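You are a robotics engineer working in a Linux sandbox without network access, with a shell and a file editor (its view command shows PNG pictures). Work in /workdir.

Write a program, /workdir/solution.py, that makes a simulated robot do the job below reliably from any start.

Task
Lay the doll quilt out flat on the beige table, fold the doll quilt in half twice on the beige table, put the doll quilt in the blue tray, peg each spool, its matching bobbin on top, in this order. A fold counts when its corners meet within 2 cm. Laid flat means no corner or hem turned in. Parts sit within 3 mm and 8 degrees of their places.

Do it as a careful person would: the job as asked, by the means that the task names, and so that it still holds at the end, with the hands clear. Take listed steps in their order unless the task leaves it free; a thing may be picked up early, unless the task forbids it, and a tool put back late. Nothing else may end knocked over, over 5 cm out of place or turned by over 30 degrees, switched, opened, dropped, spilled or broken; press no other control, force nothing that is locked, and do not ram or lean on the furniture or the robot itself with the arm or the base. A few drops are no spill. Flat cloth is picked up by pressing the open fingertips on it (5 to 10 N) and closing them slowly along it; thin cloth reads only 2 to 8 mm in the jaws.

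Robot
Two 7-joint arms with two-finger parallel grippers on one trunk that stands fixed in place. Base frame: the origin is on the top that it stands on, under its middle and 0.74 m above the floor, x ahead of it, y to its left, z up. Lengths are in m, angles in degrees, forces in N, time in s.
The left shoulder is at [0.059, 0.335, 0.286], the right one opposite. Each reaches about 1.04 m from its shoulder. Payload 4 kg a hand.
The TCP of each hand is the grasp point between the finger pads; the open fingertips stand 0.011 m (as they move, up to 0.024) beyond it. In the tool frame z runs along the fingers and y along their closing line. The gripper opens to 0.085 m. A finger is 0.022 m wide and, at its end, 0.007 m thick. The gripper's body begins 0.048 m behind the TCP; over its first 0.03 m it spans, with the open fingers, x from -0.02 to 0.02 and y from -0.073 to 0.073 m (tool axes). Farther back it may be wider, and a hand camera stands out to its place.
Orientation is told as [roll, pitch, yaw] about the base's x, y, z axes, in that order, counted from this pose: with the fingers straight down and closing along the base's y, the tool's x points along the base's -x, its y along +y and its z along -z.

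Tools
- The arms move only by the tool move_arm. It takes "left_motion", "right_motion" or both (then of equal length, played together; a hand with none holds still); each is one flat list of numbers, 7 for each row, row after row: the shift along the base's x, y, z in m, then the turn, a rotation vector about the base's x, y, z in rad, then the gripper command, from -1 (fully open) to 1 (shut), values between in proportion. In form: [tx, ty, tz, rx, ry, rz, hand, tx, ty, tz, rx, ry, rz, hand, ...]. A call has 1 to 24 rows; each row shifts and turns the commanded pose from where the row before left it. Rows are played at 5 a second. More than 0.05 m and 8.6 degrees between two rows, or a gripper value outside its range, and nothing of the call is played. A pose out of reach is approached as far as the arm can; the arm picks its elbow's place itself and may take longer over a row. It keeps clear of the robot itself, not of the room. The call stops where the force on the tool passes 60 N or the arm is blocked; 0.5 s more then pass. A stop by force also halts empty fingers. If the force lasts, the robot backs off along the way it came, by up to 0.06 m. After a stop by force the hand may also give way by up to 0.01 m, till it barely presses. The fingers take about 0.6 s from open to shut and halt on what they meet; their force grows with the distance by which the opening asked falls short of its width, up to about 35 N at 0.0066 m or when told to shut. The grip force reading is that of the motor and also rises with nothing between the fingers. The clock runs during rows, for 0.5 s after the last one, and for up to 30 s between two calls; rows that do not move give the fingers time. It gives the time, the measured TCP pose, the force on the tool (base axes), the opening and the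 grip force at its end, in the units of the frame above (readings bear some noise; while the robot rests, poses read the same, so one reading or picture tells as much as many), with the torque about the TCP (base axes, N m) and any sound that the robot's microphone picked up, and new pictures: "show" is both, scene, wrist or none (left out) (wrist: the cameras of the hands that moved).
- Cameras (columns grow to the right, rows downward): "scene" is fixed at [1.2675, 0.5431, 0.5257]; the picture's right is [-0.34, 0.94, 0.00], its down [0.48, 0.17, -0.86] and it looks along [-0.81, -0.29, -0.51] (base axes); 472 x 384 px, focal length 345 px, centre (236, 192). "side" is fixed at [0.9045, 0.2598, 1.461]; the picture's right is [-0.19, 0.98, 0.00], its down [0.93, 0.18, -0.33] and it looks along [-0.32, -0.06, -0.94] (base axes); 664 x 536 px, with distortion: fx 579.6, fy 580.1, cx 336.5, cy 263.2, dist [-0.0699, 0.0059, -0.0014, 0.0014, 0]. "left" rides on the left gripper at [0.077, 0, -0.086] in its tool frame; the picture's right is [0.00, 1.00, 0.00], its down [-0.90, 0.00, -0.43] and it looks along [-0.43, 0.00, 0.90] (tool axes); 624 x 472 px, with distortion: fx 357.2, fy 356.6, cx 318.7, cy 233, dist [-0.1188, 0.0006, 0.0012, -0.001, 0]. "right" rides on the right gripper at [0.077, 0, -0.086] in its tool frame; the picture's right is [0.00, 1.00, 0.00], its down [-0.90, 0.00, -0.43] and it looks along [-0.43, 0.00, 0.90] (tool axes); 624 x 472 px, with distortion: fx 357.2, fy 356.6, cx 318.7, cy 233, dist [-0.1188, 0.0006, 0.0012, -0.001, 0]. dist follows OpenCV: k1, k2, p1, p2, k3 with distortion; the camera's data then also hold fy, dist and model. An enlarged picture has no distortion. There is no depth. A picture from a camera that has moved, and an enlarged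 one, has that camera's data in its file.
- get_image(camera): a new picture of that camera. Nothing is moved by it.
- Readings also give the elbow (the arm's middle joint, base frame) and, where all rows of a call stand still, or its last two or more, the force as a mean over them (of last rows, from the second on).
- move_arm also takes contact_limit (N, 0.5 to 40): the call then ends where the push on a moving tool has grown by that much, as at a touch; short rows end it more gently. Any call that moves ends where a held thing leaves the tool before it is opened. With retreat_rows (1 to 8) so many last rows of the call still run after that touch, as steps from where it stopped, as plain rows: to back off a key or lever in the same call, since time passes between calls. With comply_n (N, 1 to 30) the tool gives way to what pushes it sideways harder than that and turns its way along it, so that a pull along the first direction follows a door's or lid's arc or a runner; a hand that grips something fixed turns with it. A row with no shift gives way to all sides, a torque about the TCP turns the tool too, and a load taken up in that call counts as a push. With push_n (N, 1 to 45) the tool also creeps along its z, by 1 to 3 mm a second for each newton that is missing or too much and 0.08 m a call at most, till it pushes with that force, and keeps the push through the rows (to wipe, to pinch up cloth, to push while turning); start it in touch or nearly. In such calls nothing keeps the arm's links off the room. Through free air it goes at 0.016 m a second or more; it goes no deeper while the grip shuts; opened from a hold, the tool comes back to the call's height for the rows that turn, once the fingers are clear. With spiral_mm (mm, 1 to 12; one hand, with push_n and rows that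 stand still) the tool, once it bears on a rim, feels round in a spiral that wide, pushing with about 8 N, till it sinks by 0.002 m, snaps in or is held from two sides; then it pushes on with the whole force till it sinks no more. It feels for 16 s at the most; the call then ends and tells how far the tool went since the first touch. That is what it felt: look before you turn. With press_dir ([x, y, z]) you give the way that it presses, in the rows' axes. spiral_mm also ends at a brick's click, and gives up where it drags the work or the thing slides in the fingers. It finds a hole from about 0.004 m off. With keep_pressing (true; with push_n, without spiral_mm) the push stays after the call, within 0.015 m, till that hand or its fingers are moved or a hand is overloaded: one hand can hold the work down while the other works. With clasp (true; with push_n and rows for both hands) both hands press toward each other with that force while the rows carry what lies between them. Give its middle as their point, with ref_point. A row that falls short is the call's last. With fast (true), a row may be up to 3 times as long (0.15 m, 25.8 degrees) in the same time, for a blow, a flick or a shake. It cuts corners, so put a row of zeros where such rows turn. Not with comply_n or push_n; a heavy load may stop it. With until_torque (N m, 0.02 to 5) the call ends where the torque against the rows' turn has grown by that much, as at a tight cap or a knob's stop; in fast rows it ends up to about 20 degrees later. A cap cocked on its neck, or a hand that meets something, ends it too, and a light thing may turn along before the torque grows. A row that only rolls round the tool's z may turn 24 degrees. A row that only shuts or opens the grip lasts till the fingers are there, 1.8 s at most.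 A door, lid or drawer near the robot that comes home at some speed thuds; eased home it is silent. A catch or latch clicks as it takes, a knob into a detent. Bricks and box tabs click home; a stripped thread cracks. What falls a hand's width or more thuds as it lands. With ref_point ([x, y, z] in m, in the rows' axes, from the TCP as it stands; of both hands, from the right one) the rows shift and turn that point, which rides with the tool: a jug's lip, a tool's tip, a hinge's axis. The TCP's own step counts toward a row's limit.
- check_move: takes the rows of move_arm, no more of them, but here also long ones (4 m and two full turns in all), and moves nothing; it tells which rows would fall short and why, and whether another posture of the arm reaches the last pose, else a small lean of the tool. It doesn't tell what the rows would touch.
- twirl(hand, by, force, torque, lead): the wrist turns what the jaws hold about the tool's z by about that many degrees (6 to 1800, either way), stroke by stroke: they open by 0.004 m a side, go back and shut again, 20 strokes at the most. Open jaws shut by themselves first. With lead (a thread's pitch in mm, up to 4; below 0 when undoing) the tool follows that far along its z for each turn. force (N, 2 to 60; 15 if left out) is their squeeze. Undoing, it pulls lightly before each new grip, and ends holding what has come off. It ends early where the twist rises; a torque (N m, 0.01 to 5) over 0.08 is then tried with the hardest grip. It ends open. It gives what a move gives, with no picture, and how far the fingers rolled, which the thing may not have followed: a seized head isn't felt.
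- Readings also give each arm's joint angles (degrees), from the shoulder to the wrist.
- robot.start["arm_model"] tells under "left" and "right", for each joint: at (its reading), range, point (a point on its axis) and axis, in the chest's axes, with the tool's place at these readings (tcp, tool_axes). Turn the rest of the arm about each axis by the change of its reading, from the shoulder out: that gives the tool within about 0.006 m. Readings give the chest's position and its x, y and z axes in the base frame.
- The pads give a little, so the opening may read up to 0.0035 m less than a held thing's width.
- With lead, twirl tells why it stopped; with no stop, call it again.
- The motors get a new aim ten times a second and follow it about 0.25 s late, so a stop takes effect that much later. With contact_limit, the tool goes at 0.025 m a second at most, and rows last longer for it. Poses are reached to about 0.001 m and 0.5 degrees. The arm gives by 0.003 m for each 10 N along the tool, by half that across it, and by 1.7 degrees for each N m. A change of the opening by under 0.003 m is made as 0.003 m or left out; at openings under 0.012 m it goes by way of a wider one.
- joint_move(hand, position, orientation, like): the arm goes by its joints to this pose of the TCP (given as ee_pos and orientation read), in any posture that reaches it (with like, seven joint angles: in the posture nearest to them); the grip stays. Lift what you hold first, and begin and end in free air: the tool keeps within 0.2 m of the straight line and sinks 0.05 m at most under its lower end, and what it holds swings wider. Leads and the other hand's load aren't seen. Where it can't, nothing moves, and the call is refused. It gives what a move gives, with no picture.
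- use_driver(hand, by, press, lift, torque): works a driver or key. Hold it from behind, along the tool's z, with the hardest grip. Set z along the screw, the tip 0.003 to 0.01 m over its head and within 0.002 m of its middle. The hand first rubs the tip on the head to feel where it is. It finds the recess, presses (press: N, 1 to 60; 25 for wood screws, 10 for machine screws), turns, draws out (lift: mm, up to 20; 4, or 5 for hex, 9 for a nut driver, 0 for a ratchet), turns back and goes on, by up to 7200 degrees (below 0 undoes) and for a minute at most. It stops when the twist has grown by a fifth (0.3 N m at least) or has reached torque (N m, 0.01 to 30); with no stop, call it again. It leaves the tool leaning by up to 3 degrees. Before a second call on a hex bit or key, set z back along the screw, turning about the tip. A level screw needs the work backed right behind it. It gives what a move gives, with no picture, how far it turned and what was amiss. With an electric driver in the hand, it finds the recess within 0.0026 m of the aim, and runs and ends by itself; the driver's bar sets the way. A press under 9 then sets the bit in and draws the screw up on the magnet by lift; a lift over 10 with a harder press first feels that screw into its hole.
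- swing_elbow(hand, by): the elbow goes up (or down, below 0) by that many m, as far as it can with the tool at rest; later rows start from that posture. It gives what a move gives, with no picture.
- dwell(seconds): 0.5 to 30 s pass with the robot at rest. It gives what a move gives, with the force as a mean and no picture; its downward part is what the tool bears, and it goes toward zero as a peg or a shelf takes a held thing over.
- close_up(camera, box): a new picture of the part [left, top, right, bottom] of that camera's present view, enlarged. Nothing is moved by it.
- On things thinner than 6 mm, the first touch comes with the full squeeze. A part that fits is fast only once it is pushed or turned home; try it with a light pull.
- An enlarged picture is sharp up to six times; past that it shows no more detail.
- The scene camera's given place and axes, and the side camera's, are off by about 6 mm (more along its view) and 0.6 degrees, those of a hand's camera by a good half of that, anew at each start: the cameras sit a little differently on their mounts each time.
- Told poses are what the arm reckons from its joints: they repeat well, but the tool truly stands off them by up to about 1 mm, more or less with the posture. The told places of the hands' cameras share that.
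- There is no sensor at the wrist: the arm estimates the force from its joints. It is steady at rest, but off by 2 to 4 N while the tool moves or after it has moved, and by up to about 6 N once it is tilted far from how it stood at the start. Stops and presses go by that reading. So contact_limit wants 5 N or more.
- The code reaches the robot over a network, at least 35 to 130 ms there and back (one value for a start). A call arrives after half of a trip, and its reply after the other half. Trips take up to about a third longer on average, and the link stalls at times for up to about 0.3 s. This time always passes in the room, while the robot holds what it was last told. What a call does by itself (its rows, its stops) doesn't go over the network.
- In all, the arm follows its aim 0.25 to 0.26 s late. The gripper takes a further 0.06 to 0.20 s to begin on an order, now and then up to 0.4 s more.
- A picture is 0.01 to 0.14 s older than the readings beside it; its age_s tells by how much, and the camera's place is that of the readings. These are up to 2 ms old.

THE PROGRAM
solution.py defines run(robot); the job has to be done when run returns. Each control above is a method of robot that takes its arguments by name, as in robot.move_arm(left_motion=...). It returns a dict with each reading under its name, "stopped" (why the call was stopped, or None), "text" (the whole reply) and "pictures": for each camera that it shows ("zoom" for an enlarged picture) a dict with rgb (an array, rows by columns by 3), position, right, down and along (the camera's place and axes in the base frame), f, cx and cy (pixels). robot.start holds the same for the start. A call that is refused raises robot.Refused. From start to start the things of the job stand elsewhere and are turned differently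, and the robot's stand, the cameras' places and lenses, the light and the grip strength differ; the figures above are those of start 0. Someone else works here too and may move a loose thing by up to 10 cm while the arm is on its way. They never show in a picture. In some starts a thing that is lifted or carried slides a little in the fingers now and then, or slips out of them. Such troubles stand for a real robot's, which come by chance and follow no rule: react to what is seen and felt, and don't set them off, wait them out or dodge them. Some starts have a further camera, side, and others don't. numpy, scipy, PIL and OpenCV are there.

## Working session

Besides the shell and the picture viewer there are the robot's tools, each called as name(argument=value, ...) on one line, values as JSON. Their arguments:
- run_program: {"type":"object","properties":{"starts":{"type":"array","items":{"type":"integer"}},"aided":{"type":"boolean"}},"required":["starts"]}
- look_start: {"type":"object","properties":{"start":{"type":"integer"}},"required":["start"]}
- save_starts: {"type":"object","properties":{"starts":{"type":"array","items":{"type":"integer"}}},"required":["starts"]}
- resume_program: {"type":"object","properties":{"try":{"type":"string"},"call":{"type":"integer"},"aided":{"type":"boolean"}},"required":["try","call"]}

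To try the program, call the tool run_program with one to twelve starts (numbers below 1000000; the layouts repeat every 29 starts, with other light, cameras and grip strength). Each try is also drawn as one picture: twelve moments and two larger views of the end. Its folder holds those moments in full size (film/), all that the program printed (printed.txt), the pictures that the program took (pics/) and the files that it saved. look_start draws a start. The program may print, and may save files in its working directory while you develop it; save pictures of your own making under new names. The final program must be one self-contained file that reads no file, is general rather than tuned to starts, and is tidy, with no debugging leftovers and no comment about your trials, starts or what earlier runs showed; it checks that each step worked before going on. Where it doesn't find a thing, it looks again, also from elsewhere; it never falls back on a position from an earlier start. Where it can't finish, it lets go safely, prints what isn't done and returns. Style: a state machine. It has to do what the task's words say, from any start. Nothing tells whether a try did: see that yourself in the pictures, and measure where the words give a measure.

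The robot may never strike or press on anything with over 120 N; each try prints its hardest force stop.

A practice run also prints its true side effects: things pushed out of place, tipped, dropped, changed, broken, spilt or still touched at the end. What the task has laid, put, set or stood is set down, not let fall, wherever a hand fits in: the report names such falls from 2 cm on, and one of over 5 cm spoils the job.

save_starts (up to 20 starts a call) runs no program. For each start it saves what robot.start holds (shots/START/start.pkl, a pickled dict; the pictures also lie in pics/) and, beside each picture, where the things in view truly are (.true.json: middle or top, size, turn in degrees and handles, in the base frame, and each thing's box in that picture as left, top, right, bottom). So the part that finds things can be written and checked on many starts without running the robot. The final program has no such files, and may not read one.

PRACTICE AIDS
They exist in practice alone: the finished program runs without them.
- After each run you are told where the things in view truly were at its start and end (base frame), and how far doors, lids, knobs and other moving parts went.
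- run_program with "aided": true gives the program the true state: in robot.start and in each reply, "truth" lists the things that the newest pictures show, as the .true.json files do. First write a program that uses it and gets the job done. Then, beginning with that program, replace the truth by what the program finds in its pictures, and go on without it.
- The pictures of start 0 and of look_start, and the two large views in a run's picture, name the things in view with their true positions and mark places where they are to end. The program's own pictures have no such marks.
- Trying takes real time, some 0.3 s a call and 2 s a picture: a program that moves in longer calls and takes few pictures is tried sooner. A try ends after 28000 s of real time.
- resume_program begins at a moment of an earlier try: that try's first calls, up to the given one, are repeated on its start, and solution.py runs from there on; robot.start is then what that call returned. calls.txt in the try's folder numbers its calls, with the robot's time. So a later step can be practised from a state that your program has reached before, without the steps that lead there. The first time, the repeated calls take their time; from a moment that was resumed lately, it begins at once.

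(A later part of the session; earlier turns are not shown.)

```bash
cd /workdir && sed -n 1,300p src/f_cloth.py
```

```text
# ---------------------------------------------------------------------------- handling the quilt

@dataclass
class Pinch:
    """Where open fingertips press on the cloth, and how the hand shifts while they close."""
    xy: np.ndarray
    yaw: float
    lean: float
    width: float
    shift: tuple = (0.0, 0.0)


def stance(hand, direction, span):
    """The yaw and lean of one of two hands side by side, the left one toward the direction.

    Hands that are close lean apart, to keep their wrists clear of each other.
    """
    return direction + 180, np.interp(span, [0.13, 0.22], [9.0, 0.0]) * (-1 if hand == "left" else 1)


def pair(middle, z, direction, span, **way):
    """Way points for both hands side by side."""
    ways = {}
    for hand, side in zip(HANDS, (1, -1)):
        yaw, lean = stance(hand, direction, span)
        ways[hand] = dict(p=at(middle + side * span / 2 * along(direction), z), yaw=yaw,
                          tilt="reach" if span > 0.22 or z > 0.26 else leaning(yaw, lean)) | way
    return ways


def by_faces(tip, toward, pitch, gap=0.0, lean=0.0):
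    """The way point of a hand that takes cloth by its two faces.

    The fingers are pitched toward a direction, one of them above the other; tip is the lower one's.
    """
    axes = tool_axes(0.0, pitch * along(toward)) @ tool_axes(0.0).T @ tool_axes(toward + 90, leaning(toward + 90, lean))
    yaw, tilt = attitude(axes)
    return dict(p=tip - axes @ [0, np.sign(pitch) * gap / 2, tip_reach(gap)], yaw=yaw, tilt=tilt, gap=gap)


def all_in_reach(hand, ways):
    return all(in_reach(hand, way["p"], way["yaw"], way["tilt"]) for way in ways)


class QuiltHandler:
    """Looks at, spreads, folds and carries the quilt.

    Cloth is always lifted clear and then drawn over the table as it is lowered, so that it
    comes to lie straight behind the hands. One layer is pinched up from above. Several layers
    would shift on each other that way, so they are slid over the table's front edge and taken
    by their faces.
    """

    HELD_GAP = 0.0009
    OVERHANG = 0.021
    PITCH = 45.0
    STOW_ASIDE = 0.012
    SCOOP = ((0.0, -0.027), (0.0, -0.016), (-0.005, -0.008), (-0.007, 0.0), (-0.003, 0.008), (0.002, 0.012))
    ROLL = ((0.04, 0.03, 25), (0.1, 0.045, 5), (0.2, 0.05, -5), (0.4, 0.05, -10), (0.6, 0.048, -10), (0.8, 0.042, -10),
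            (0.93, 0.03, -20), (1.0, 0.018, -45))
    INTO_TRAY = ((0.145, 0.215, 30), (0.145, 0.168, 30), (0.10, 0.158, 30), (0.05, 0.135, 35), (0.005, 0.10, 35),
                 (-0.03, 0.068, 35), (-0.055, 0.046, 30), (-0.068, 0.034, 25))

    def __init__(self, arms, eyes, scene):
        self.arms, self.eyes, self.scene = arms, eyes, scene
        self.area = None
        self.untouched = False
        self.drawn = np.zeros(2)
        self.curl = 0.0
        self.expected = None

    def look(self):
        """Finds the quilt's whole outline from above, with more pictures where one doesn't do."""
        scene, middle = self.scene, self.area.centre
        near = scene.quilt.centre if scene.quilt else middle if self.expected is None else self.expected
        self.expected = None
        spots = [middle + u * U + v * V for u, v in ((0.27, 0.1), (-0.3, -0.05), (0.27, -0.12), (0, 0))]
        aim, views = near, []
        for _ in range(5):
            hand = "right" if -0.15 < (aim - middle) @ U < 0.12 and (aim - middle) @ V < 0.15 else "left"
            self.arms.park(HANDS[hand == "left"])
            offset, height = (0.11, 0.51) if hand == "right" else (0.0, 0.42)
            views.append(self.eyes.look_down(hand, aim - offset * U, height, TABLE_YAW + 180))
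            scene.note_furniture(views[-1])
            quilt = find_quilt(views, near, scene)
            if quilt is None:
                aim, views = spots[0], []
                near, spots = aim, spots[1:] + spots[:1]
            elif len(quilt.hidden):
                aim = 0.7 * quilt.hidden[len(quilt.hidden) // 2] + 0.3 * quilt.centre
            else:
                scene.quilt, self.untouched = quilt, True
                show(quilt)  #DBG
                return quilt
        scene.quilt = None
        for hand in HANDS:
            self.strip_off(hand)
        raise Mishap("the whole quilt doesn't show")

    def strip_off(self, hand):
        """Trails any cloth that clings to a hand over the work area, and pulls free while the other hand holds it down."""
        arms, area, other = self.arms, self.area, HANDS[hand == "left"]
        outward = area.axes[0] if hand == "left" else -area.axes[0]
        low, high = (pair(area.centre + 0.07 * outward, z, area.angle, 0.14, gap=0.02) for z in (0.04, 0.15))
        log('STRIP', hand)  #DBG
        arms.park(other)
        behind = at(area.centre - 0.08 * outward, 0.28)
        arms.travel(hand, behind, low[hand]["yaw"], reaching_tilt(hand, behind), height=0.28)
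        arms.go(hand, low[hand])
        arms.go(other, dict(high[other], p=high[other]["p"] - at(0.12 * outward, 0.0)), high[other], low[other])
        arms.go(other, dict(p=at(arms.pos(other), 0.005)), step=0.005, contact_limit=10)
        arms.go(hand, dict(p=at(arms.pos(hand)[:2] + 0.06 * outward, 0.25)), may_stop=True)
        self.release(HANDS, 0.02)

    def feasible(self, pinches):
        """Gives each pinch the least lean that its hand can take there; tells whether all have one."""
        obstacles = self.scene.obstacles(cloth=False)
        for hand, pinch in pinches.items():
            for lean in sorted(pinch.lean + np.arange(-30, 31, 2), key=lambda lean: abs(lean - pinch.lean)):
                tilt = leaning(pinch.yaw, lean)
                if (all(in_reach(hand, at(pinch.xy, z), pinch.yaw, tilt) for z in (0.02, 0.12))
                        and clearance(at(pinch.xy, 0.022), tool_axes(pinch.yaw, tilt), pinch.width, obstacles) > 0.005):
                    pinch.lean = lean
                    break
            else:
                return False
        return True

    def touch(self, pinches, quilt):
        """Sets the open fingertips on the cloth, after a closer look at each spot."""
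        arms, self.untouched = self.arms, False
        ways = {h: [dict(p=at(p.xy, 0.10), yaw=p.yaw, tilt=leaning(p.yaw, p.lean), gap=p.width)] for h, p in pinches.items()}
        if len(pinches) == 2:
            apart = pinches["left"].xy - pinches["right"].xy
            aside = unit(apart) * max(0.32 - norm(apart), 0.0) / 2
            for hand, side in zip(HANDS, (1, -1)):
                ways[hand].insert(0, dict(ways[hand][0], p=at(pinches[hand].xy + side * aside, 0.17)))
        else:
            (hand, only), = pinches.items()
            arms.park(HANDS[hand == "left"])
            ways[hand].insert(0, dict(ways[hand][0], p=at(only.xy, 0.17)))
        arms.move(ways)
        for hand, pinch in pinches.items():
            if norm(arms.pos(hand) - at(pinch.xy, 0.10)) > 0.006:
                raise Mishap("the %s hand doesn't get to the quilt" % hand)
            if quilt is None: continue  #DBG
            drift = quilt.drift(self.eyes.look(hand), pinch.xy)
            if drift is not None:
                pinch.xy = pinch.xy + drift
            elif not quilt.still_at(self.eyes.last, pinch.xy):
                raise Mishap("the quilt has moved")
        arms.move({h: [dict(p=at(p.xy, 0.036), yaw=p.yaw, tilt=leaning(p.yaw, p.lean))] for h, p in pinches.items()})
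        arms.move({h: [dict(p=at(p.xy, 0.005))] for h, p in pinches.items()}, step=0.005, contact_limit=6)
        mark('touch', arms)  #DBG

    def pinch(self, pinches, quilt):
        """Presses the open fingertips on the cloth and closes them along it."""
        arms = self.arms
        self.touch(pinches, quilt)
        arms.play({h: [[*np.divide(p.shift, 4), 0, 0, 0, 0, grip] for grip in np.linspace(arms.grip[h], 1, 5)[1:]]
                   + [[0, 0, 0, 0, 0, 0, 1]] for h, p in pinches.items()}, push_n=7)
        mark('closed', arms)  #DBG
        self.check_grip(pinches)

    def check_grip(self, hands):
        for hand in hands:
            if self.arms.gap(hand) < self.HELD_GAP:
                raise Mishap("the %s hand has no cloth" % hand)

    def carry(self, pairs, step=0.045):
        self.arms.move({h: [ways[h] for ways in pairs] for h in HANDS}, step=step)
        mark('carried', self.arms)  #DBG
        self.check_grip(HANDS)

    def held_pair(self):
        """The middle between the hands, and the direction and distance from the right one to the left."""
        left, right = (self.arms.pos(h)[:2] for h in HANDS)
        return (left + right) / 2, heading(left - right), norm(left - right)

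    def release(self, hands, gap):
        """Opens the fingers and draws them out of the cloth, the two hands away from each other."""
        arms = self.arms
        arms.set_gap(hands, gap)
        out = {h: arms.pos(h) - 0.05 * arms.axes(h)[:, 2] for h in hands}
        ways = {h: [dict(p=p), dict(p=at(p, max(p[2], 0.13)))] for h, p in out.items()}
        if len(hands) == 2:
            middle, direction, span = self.held_pair()
            for hand, way in pair(middle, 0.2, direction, max(span, 0.32)).items():
                ways[hand].append(dict(p=way["p"], tilt="reach"))
        while arms.move(ways, may_stop=True) and "left the tool" in arms.read["stopped"]:
            pass
        mark('released', arms)  #DBG

    def put_down(self):
        """After a mishap, lowers whatever cloth is still held onto the work area and lets go."""
        arms, area = self.arms, self.area
        shut = [h for h in HANDS if arms.grip[h] > 0.99]
        if any(arms.gap(h) >= self.HELD_GAP and arms.pos(h)[2] > 0.06 for h in shut):
            middle, direction, span = self.held_pair()
            high = 0.39
            path = [(area.centre + 0.06 * V, high), (area.centre + 0.03 * V, 0.2), (area.centre - 0.1 * V, 0.05)]
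            if len(shut) == 2:
                pairs = [pair(middle, high, direction, span)] + [pair(xy, z, area.angle, span) for xy, z in path]
                ways = {h: [ways[h] for ways in pairs] for h in HANDS}
            else:
                ways = {h: [dict(p=at(xy, z), tilt="reach") for xy, z in [(arms.pos(h), high)] + path] for h in shut}
            arms.move(ways, may_stop=True)
            self.scene.quilt = None
        if shut:
            self.release(shut, 0.04)

    def drape(self, quilt, skip):
        """Lifts the quilt by a corner, or the likeliest thing to one, and draws it out along its diagonal."""
        arms, hand = self.arms, "left"
        merit = (np.minimum(quilt.turn, 90) / 90 + quilt.is_hem + 4 * np.linalg.norm(quilt.outline - quilt.centre, axis=1))
        choices = []
        for i in np.argsort(-merit):
            if len(choices) <= skip and all(norm(quilt.outline[i] - c.xy) > 0.05 for c in choices):
                inward = quilt.inward_at(i)
                options = [Pinch(quilt.outline[i] + 0.037 * inward, heading(inward) + turn, 0.0, 0.048, 0.024 * inward) for turn in (0, 180)]
                choices += [p for p in options if self.feasible({hand: p})][:1]
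        if not choices:
            raise Mishap("no edge of the quilt is in reach")
        log('DRAPE', skip, round(choices[-1].xy @ U, 3), round(choices[-1].xy @ V, 3))  #DBG
        self.pinch({hand: choices[-1]}, quilt)
        forward = -unit(self.area.axes.sum(0))
        ways = [dict(p=at(self.area.centre + d * forward, z), yaw=heading(forward) - 90, tilt="reach")
                for d, z in ((-0.28, 0.48), (-0.23, 0.34), (0.12, 0.07), (0.21, 0.04))]
        arms.go(hand, dict(p=at(arms.pos(hand), 0.12)), dict(p=at((arms.pos(hand)[:2] + quilt.centre) / 2, 0.36), tilt="reach"), ways[0])
        mark('hanging', arms)  #DBG
        self.check_grip([hand])
        arms.go(hand, *ways[1:], step=0.035)
        self.release([hand], 0.05)
        self.scene.quilt, self.drawn = None, forward
        return True

    def edge_pinches(self, edge, inset, depth, width, lengthwise=False):
        """A pinch near each end of an edge, across it or along it, or None if the hands can't get there."""
        for give in ((0, 0), (0.025, 0), (0, 0.025), (0.05, 0), (0, 0.05)):
            spots = edge.spots(inset + give[0], inset + give[1])
            if abs(wrap(heading(spots[0] - spots[1]) - TABLE_YAW - 35)) > 90:
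                spots.reverse()
            apart, pinches = spots[0] - spots[1], {}
            for hand, spot, side in zip(HANDS, spots, (1, -1)):
                xy = spot + depth * edge.inward
                pinches[hand] = (Pinch(xy, heading(apart) + 90, 0.0, width, -side * width / 2 * unit(apart)) if lengthwise else
                                 Pinch(xy, *stance(hand, heading(apart), norm(apart)), width, width / 2 * edge.inward))
            if norm(apart) > (0.225 if lengthwise else 0.18) and self.feasible(pinches):
                return pinches
        return None

    def room_for(self, middles, span):
        """The least narrowing of the span, and shift along the work area, that keep low hands about these middles off all things."""
        things, axis = cKDTree(self.scene.obstacles(cloth=False)[:, :2]), self.area.axes[0]
        for less, shift in product(np.arange(0, 0.13, 0.01), (0, 0.01, -0.01, 0.02, -0.02, 0.03, -0.03)):
            if things.query([xy + (shift + side * (span - less) / 2) * axis for xy in middles for side in (1, -1)])[0].min() > 0.03:
                break
        log('room', less, shift)  #DBG
        return less, shift * axis

    def spread(self, quilt, edges, turn_over=False, lengthwise=False):
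        """Lifts the quilt by the best of these edges, pulls that taut and lays it down square.

        The best is a long hem that trailed when the quilt was last laid down. Pinches along the
        edge take only its outermost finger's breadth, and so leave out the layers that end before.
        """
        def merit(edge, pinches):
            return min(norm(pinches["left"].xy - pinches["right"].xy), 0.28) + 0.14 * edge.hem + 0.03 * edge.inward @ self.drawn

        place = (0.038, 0.003) if lengthwise else (0.024, 0.034)
        grasps = [(edge, pinches) for edge in edges for pinches in [self.edge_pinches(edge, *place, 0.05, lengthwise)] if pinches]
        if not grasps:
            return False
        edge, pinches = max(grasps, key=lambda grasp: merit(*grasp))
        log('SPREAD', round(edge.length, 3), round(edge.hem, 2), 'lw' * lengthwise, 'over' * turn_over, _S['job'].moves[-1], [(round(float(p.xy @ U), 3), round(float(p.xy @ V), 3), int(p.lean)) for p in pinches.values()])  #DBG
        self.pinch(pinches, quilt)
        arms, area = self.arms, self.area
        middle, direction, span = self.held_pair()
        forward = np.sign(edge.inward @ across(along(direction))) * (1 if turn_over else -1) * area.axes[1]
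        centre = area.centre + np.clip((middle - quilt.centre) @ along(direction), -0.03, 0.03) * area.axes[0]

        def hands(xy, z, angle, span):
            return pair(xy, z, angle, span, yaw=angle + (90 if lengthwise else 180))

        arms.move({h: [dict(p=at(arms.pos(h), 0.12))] for h in HANDS})
        self.carry([hands((middle + quilt.centre) / 2, 0.3, direction, span),
                    hands(centre - 0.08 * forward, 0.39, (direction + area.angle) / 2, span),
                    hands(centre - 0.16 * forward, 0.39, area.angle, span)])
        taut = hands(centre - 0.16 * forward, 0.39, area.angle, max(span, 0.37))
        arms.move({h: [dict(p=taut[h]["p"])] for h in HANDS}, step=0.004, contact_limit=5)
        log('stretch', round(span, 3), round(self.held_pair()[2], 3))  #DBG
        self.check_grip(HANDS)
        span = max(span, self.held_pair()[2] - 0.008)
        less, shift = self.room_for([centre + d * forward for d in (0.07, 0.1, 0.13, 0.16, 0.19)], span + 0.06 * lengthwise)
        centre, span = centre + shift, span - less
        ending = ((0.145, 0.036),) if lengthwise else ((0.145, 0.07), (0.11, 0.033))
        for path in (((-0.21, 0.35), (-0.18, 0.29), (0.03, 0.10)), ending):
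            self.carry([hands(centre + d * forward, z, area.angle, span) for d, z in path], step=0.03)
```

```bash
cd /workdir && sed -n 300,540p src/f_cloth.py
```

```text
            self.carry([hands(centre + d * forward, z, area.angle, span) for d, z in path], step=0.03)
        if lengthwise or not turn_over:
            ahead, aside = (0.02, 0.025) if lengthwise else (0.045, 0.004)
            arms.move({h: [dict(p=at(arms.pos(h), 0.015))] for h in HANDS}, step=0.005, contact_limit=5)
            arms.play({h: [[*(ahead * forward + outward * aside * area.axes[0]) / 4, 0, 0, 0, 0, grip]
                           for grip in np.linspace(1, grip_command(0.05), 5)[1:]] for h, outward in zip(HANDS, (1, -1))}, push_n=5)
        self.release(HANDS, 0.05)
        self.scene.quilt, self.drawn = None, forward
        return True

    def wipe_out(self, quilt):
        """Turns out a corner that lies over: the shut fingertips slide under it, lift it over and press it down."""
        arms, flap = self.arms, quilt.corner_gaps.max()
        corner = quilt.corners[quilt.corner_gaps.argmax()]
        inward = unit(quilt.centre - corner)
        for hand, turn in product(HANDS[::-1], (0, 180)):
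            spot = Pinch(corner + 0.011 * inward, heading(inward) + turn, 0.0, 0.0)
            if self.feasible({hand: spot}) and abs(spot.lean) < 5:
                break
        else:
            return False
        log('WIPE', hand, turn, quilt.corner_gaps.round(3))  #DBG
        arc = [(2 * flap + 0.02, 0.03), (2 * flap + 0.02, 0.003), (1.8 * flap, 0.003), (1.5 * flap, 0.55 * flap),
               (flap, 0.7 * flap), (-0.008, 0.55 * flap)]
        ways = [dict(p=at(spot.xy + d * inward, z + tip_reach(0.0))) for d, z in arc]
        self.untouched = False
        arms.park(HANDS[hand == "left"])
        arms.travel(hand, ways[0]["p"], spot.yaw, leaning(spot.yaw, spot.lean), gap=0.0)
        arms.go(hand, *ways[1:], step=0.006)
        arms.go(hand, dict(p=at(arms.pos(hand), 0.01)), step=0.005, contact_limit=5)
        mark('wiped', arms)  #DBG
        arms.go(hand, dict(p=at(arms.pos(hand), 0.1)))
        return True

    def smooth(self, quilt):
        """Presses on a whole hem and drags the quilt by it, which draws out the rucks behind."""
        arms, area = self.arms, self.area
        hems = [edge for edge in quilt.edges if edge.hem > 0.85 and edge.length > 0.29 and abs(edge.inward @ area.axes[1]) > 0.8]
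        drags = []
        for edge in hems:
            spots = self.edge_pinches(edge, 0.035, 0.024, 0.02)
            forward = -np.sign(edge.inward @ area.axes[1]) * area.axes[1]
            lead = (edge.points.mean(0) - area.centre) @ forward
            if spots and lead < QUILT_SIDE / 2 + 0.03:
                drags.append((np.ptp(edge.depths) + 0.2 * lead, edge, spots, forward, lead))
        if not drags:
            return False
        _, edge, spots, forward, lead = min(drags, key=lambda drag: drag[0])
        log('SMOOTH', round(lead, 3), forward @ V)  #DBG
        self.touch(spots, quilt)
        middle, _, span = self.held_pair()
        aside = (middle - area.centre) @ area.axes[0] - np.clip((edge.points.mean(0) - area.centre) @ area.axes[0], -0.03, 0.03)
        goal = area.centre + (max(QUILT_SIDE / 2, lead + np.clip(0.5 * (1 - quilt.share), 0.045, 0.09)) - 0.024) * forward + aside * area.axes[0]
        less, shift = self.room_for([goal - 0.03 * forward, goal, goal + 0.015 * forward], span)
        arms.play({h: [[*(way["p"] - arms.pos(h))[:2] / 7, 0, 0, 0, 0, arms.grip[h]]] * 7
                   for h, way in pair(goal + shift, 0.0, area.angle, span + 0.008 - less).items()}, push_n=5)
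        self.release(HANDS, 0.02)
        self.scene.quilt = None
        return True

    def press_corners(self, quilt):
        """Presses each corner down, in a few dabs from inside toward its tip, and notes how far the worst still curls."""
        arms, (lengthwise, crosswise) = self.arms, quilt.box.axes
        self.curl, gaps = 1.0, []
        for corners, out in ((quilt.corners[:2], crosswise), (quilt.corners[:1:-1], -crosswise)):
            sides = dict(zip(HANDS, (lengthwise, -lengthwise)))
            pinches = {h: Pinch(corner - 0.034 * sides[h] - 0.043 * out, *stance(h, quilt.box.angle, QUILT_SIDE), 0.03)
                       for h, corner in zip(HANDS, corners)}
            if not self.feasible(pinches):
                return False
            log('IRON')  #DBG
            self.touch(pinches, quilt)
            arms.play({h: [[0, 0, 0, 0, 0, 0, arms.grip[h]]] for h in HANDS}, push_n=8)
            for aside, ahead in ((0.023, 0.0), (0.0, 0.02)):
                dab = {h: [(0, 0, 0.012), (0, 0, 0), at(aside * sides[h] + ahead * out, 0), (0, 0, -0.012), (0, 0, 0), (0, 0, 0)] for h in HANDS}
                arms.play({h: [[*shift, 0, 0, 0, arms.grip[h]] for shift in dab[h]] for h in HANDS})
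                mark('dab', arms)  #DBG
            tips = {h: arms.pos(h)[:2] + 0.011 * sides[h] + 0.023 * out for h in HANDS}
            arms.move({h: [dict(p=at(arms.pos(h), 0.09)), dict(p=at(tips[h] + 0.035 * (sides[h] + out) - CAMERA_IN_TOOL[0] * lengthwise, 0.13))]
                       for h in HANDS})
            gaps += [corner_gap(self.eyes.look(h), tips[h], (-sides[h], -out)) for h in HANDS]
            log('curls', np.round(gaps, 4), qtruth())  #DBG
        self.curl = max(gaps)
        return True

    @property
    def lane(self):
        """How far along the table the folded quilt's middle has to lie to pass by the tray."""
        return max(float((self.scene.tray.rim(0.01) @ U).max()) + QUILT_SIDE / 4 + 0.035, 0.3)

    def first_fold_pinches(self, quilt):
        """A pinch at either end of the quilt's middle line across the table, or None if the hands can't get there."""
        ends = quilt.corners.reshape(2, 2, 2).mean(1)
        direction = heading(ends[0] - ends[1])
        pinches = {h: Pinch(end - side * 0.0165 * along(direction), direction, 0.0, 0.05) for h, end, side in zip(HANDS, ends, (1, -1))}
        return pinches if self.feasible(pinches) else None

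    def fold_once(self, quilt):
        """Lifts the flat quilt along its middle and lays the two halves down on each other, square to the front edge."""
        self.touch(self.first_fold_pinches(quilt), quilt)
        self.arms.play({h: [[0, 0, 0, 0, 0, 0, grip_command(gap)] for gap in (0.041, 0.032, 0.023)] for h in HANDS}, push_n=7)
        mark('ridge', self.arms)  #DBG
        self.arms.play({h: [[0, 0, 0.007, 0, 0, 0, self.arms.grip[h]], [0, 0, 0, 0, 0, 0, grip_command(0.013)], [0, 0, 0, 0, 0, 0, 1]] for h in HANDS})
        mark('closed', self.arms)  #DBG
        self.check_grip(HANDS)
        middle, direction, span = self.held_pair()
        goal, angle = (self.lane - 0.07) * U + (FRONT_EDGE + QUILT_SIDE / 2 + 0.04) * V, heading(V)
        self.carry([pair(middle, 0.05, direction, span, yaw=direction), pair(middle + 0.04 * U, 0.2, direction, span, yaw=direction)]
                   + [pair(goal + behind * U, z, angle, span, yaw=angle) for behind, z in
                      ((0.31, 0.20), (0.29, 0.178), (0.21, 0.152), (0.15, 0.12), (0.07, 0.053), (0.03, 0.034), (0.0, 0.034))], step=0.03)
        self.release(HANDS, 0.05)
        self.scene.quilt, self.expected = None, goal + 0.07 * U

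    def press_on(self, quilt, spot):
        """Sets the right hand's open fingertips on the folded quilt; gives the spot as a closer look found it."""
        pinch = Pinch(spot, quilt.box.angle + 90, 0.0, FULL_GAP)
        if not self.feasible({"right": pinch}):
            raise Mishap("the right hand can't get onto the quilt")
        self.touch({"right": pinch}, quilt)
        return pinch.xy

    def slide(self, shift, turn=0.0):
        """Slides all layers together under the pressing fingertips, then lifts the hand off."""
        arms, count = self.arms, 2 + int(max(norm(shift) / 0.012, abs(turn) / 3))
        arms.play({"right": [[*shift / count, 0, 0, 0, np.radians(turn) / count, -1]] * count}, push_n=5)
        mark('slid', arms)  #DBG
        arms.go("right", dict(p=at(arms.pos("right"), 0.1)))

    def lined_up(self, quilt):
        """Whether the folded quilt lies in the lane, square to the front edge."""
        box = quilt.box
        return abs(box.angle - TABLE_YAW) < 5 and -0.025 < box.centre @ U - self.lane < 0.03

    def line_up(self, quilt):
        box = quilt.box
        spot = self.press_on(quilt, box.centre)
        self.slide((self.lane - spot @ U) * U, TABLE_YAW - box.angle)

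    def slide_out(self, quilt):
        """Slides the folded quilt's front end over the table's edge; gives its corners as closer looks then find them."""
        arms, corners, inward = self.arms, quilt.corners, quilt.box.axes[1]
        end = corners[2:].mean(0)
        spots = [end + 0.075 * inward, corners[:2].mean(0) - 0.04 * inward]
        found = self.press_on(quilt, spots[0])
        shift = inward * (FRONT_EDGE - self.OVERHANG - (end + found - spots[0]) @ V) / (inward @ V)
        self.slide(shift)
        shift, moved = shift + found - spots[0], []
        for spot in spots:
            arms.go("right", dict(p=at(spot + shift, 0.1)))
            drift = quilt.drift(self.eyes.look("right"), spot, shift, most=0.02)
            if drift is None:
                raise Mishap("the quilt didn't slide along")
            moved.append(spot + shift + drift)
        length = spots[1] - spots[0]
        turn = np.radians(wrap(heading(moved[1] - moved[0]) - heading(length))) * min(norm(length) / 0.15, 1.0)**2
        turned = np.array([[np.cos(turn), np.sin(turn)], [-np.sin(turn), np.cos(turn)]])
        return np.array([moved[k] + (corner - spots[k]) @ turned for corner, k in zip(corners, (1, 1, 0, 0))])

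    def take_front_end(self, corners, aside):
        """Takes the end that hangs over the table's edge by its faces, so far aside of its middle.

        Gives the fingertips' place, the direction of the cloth from there, and the hand's sideways lean.
        """
        arms, end = self.arms, corners[2:].mean(0)
        toward = heading(corners[:2].mean(0) - end)
        edge = (end @ U + aside) * U + FRONT_EDGE * V

        def way(inside, z, gap=FULL_GAP):
            return by_faces(at(edge + (inside - 0.008 * np.sin(np.radians(lean))) * V, z), toward, self.PITCH, gap, lean)

        for lean in range(0, 31, 3):
            under = [way(-0.055, 0.04), way(-0.05, 0.0), way(-0.03, -0.028), way(-0.012, -0.028)]
            if all_in_reach("right", under):
                break
        log('TAKE lean', lean, 'toward', round(toward - 135, 1), 'lane', round(self.lane, 3), 'corners', (corners @ np.c_[U, V] * 1000).round().tolist(), qtruth())  #DBG
        try:
            arms.go("right", dict(p=at(end, 0.1)), *under)
            mark('under', arms)  #DBG
            arms.go("right", *[way(*place) for place in self.SCOOP], step=0.005)
        except Mishap:
            arms.go("right", way(-0.05, -0.01), way(-0.055, 0.06), may_stop=True)
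            raise
        arms.go("right", *[way(*self.SCOOP[-1], gap) for gap in (0.07, 0.055, 0.04, 0.028, 0.016, 0.008, 0.0, 0.0)])
        mark('shut', arms)  #DBG
        self.check_grip(["right"])
        return arms.pos("right") + tip_reach(0.0) * arms.axes("right")[:, 2], toward, lean

    def swing(self, ways, step=0.025):
        self.arms.go("right", *ways, step=step)
        mark('swung', self.arms)  #DBG
        self.check_grip(["right"])

    def draw_out(self, tip, toward, pitch, rise=0.006):
        """Raises the upper finger and draws the lower one out from under the end of the cloth."""
        arms, away = self.arms, -np.sign(pitch) * along(toward)
        arms.go("right", *[by_faces(tip, toward, pitch, gap) for gap in (0.014, 0.026, 0.026)])
        mark('open', arms)  #DBG
        arms.go("right", *[by_faces(tip + at(d * away, z), toward, pitch, 0.026) for d, z in ((0.028, rise), (0.04, 0.07))], step=0.015)
        mark('out', arms)  #DBG
        self.scene.quilt = None

    def fold_twice(self, quilt):
        """Rolls the strip's front half over, low and with its end bent up, till the open corner lies on the far one."""
        corners = self.slide_out(quilt)
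        start, toward, lean = self.take_front_end(corners, 0.021)
        far, near, inward = corners[0], corners[3], along(toward)
        goal = start[:2] + far - near + (0.004 - 2 * (start[:2] - near) @ inward) * inward
        log('TURN goal', (goal[:2] @ np.c_[U, V]).round(4))  #DBG
        self.swing([by_faces(at(start[:2] + share * (goal - start[:2]), z), toward, pitch, lean=lean * (1 - share))
                    for share, z, pitch in self.ROLL])
        _, z, pitch = self.ROLL[-1]
        self.draw_out(at(goal, z), toward, pitch)
        self.expected = corners[:2].mean(0) - QUILT_SIDE / 4 * inward

    def hang(self, quilt):
        """Lifts the packet by its second fold till its layers hang straight; gives the spot below it."""
        start, toward, lean = self.take_front_end(self.slide_out(quilt), self.STOW_ASIDE)
        length, inward = QUILT_SIDE / 2 - self.OVERHANG, along(toward)
        tail = start[:2] + length * inward
        self.swing([by_faces(at(tail - length * np.cos(angle) * inward, start[2] + (length + 0.01) * np.sin(angle)), toward,
                             min(90 - np.degrees(angle), self.PITCH), lean=lean) for angle in np.radians([20, 40, 60, 75])]
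                   + [by_faces(at(tail - 0.02 * inward, 0.222), toward, 0)], step=0.03)
        return tail

    def stow(self, quilt):
        """Draws the hanging packet over the tray's rim and down into the tray, square with the walls."""
        tray = self.scene.tray
        square = (tray.angle - TABLE_YAW + 45) % 90 - 45
        for toward in TABLE_YAW + square + np.array([180, 90, 270]):
            lay = [by_faces(at(tray.centre + behind * along(toward) - self.STOW_ASIDE * along(toward + 90), z), toward, pitch) for behind, z, pitch in self.INTO_TRAY]
            if all_in_reach("right", lay):
                break
        else:
            raise Mishap("the tray is out of reach")
        tail = self.hang(quilt)
        log('STOW toward', round(toward - TABLE_YAW), 'tray', (tray.centre @ np.c_[U, V]).round(3))  #DBG
        self.swing([by_faces(at((tail + tray.centre) / 2, 0.22), (heading(V) + toward) / 2, 10), lay[0]], step=0.035)
        self.swing(lay[1:])
        behind, z, pitch = self.INTO_TRAY[-1]
        self.draw_out(at(tray.centre + behind * along(toward) - self.STOW_ASIDE * along(toward + 90), z), toward, pitch, rise=0.03)
```

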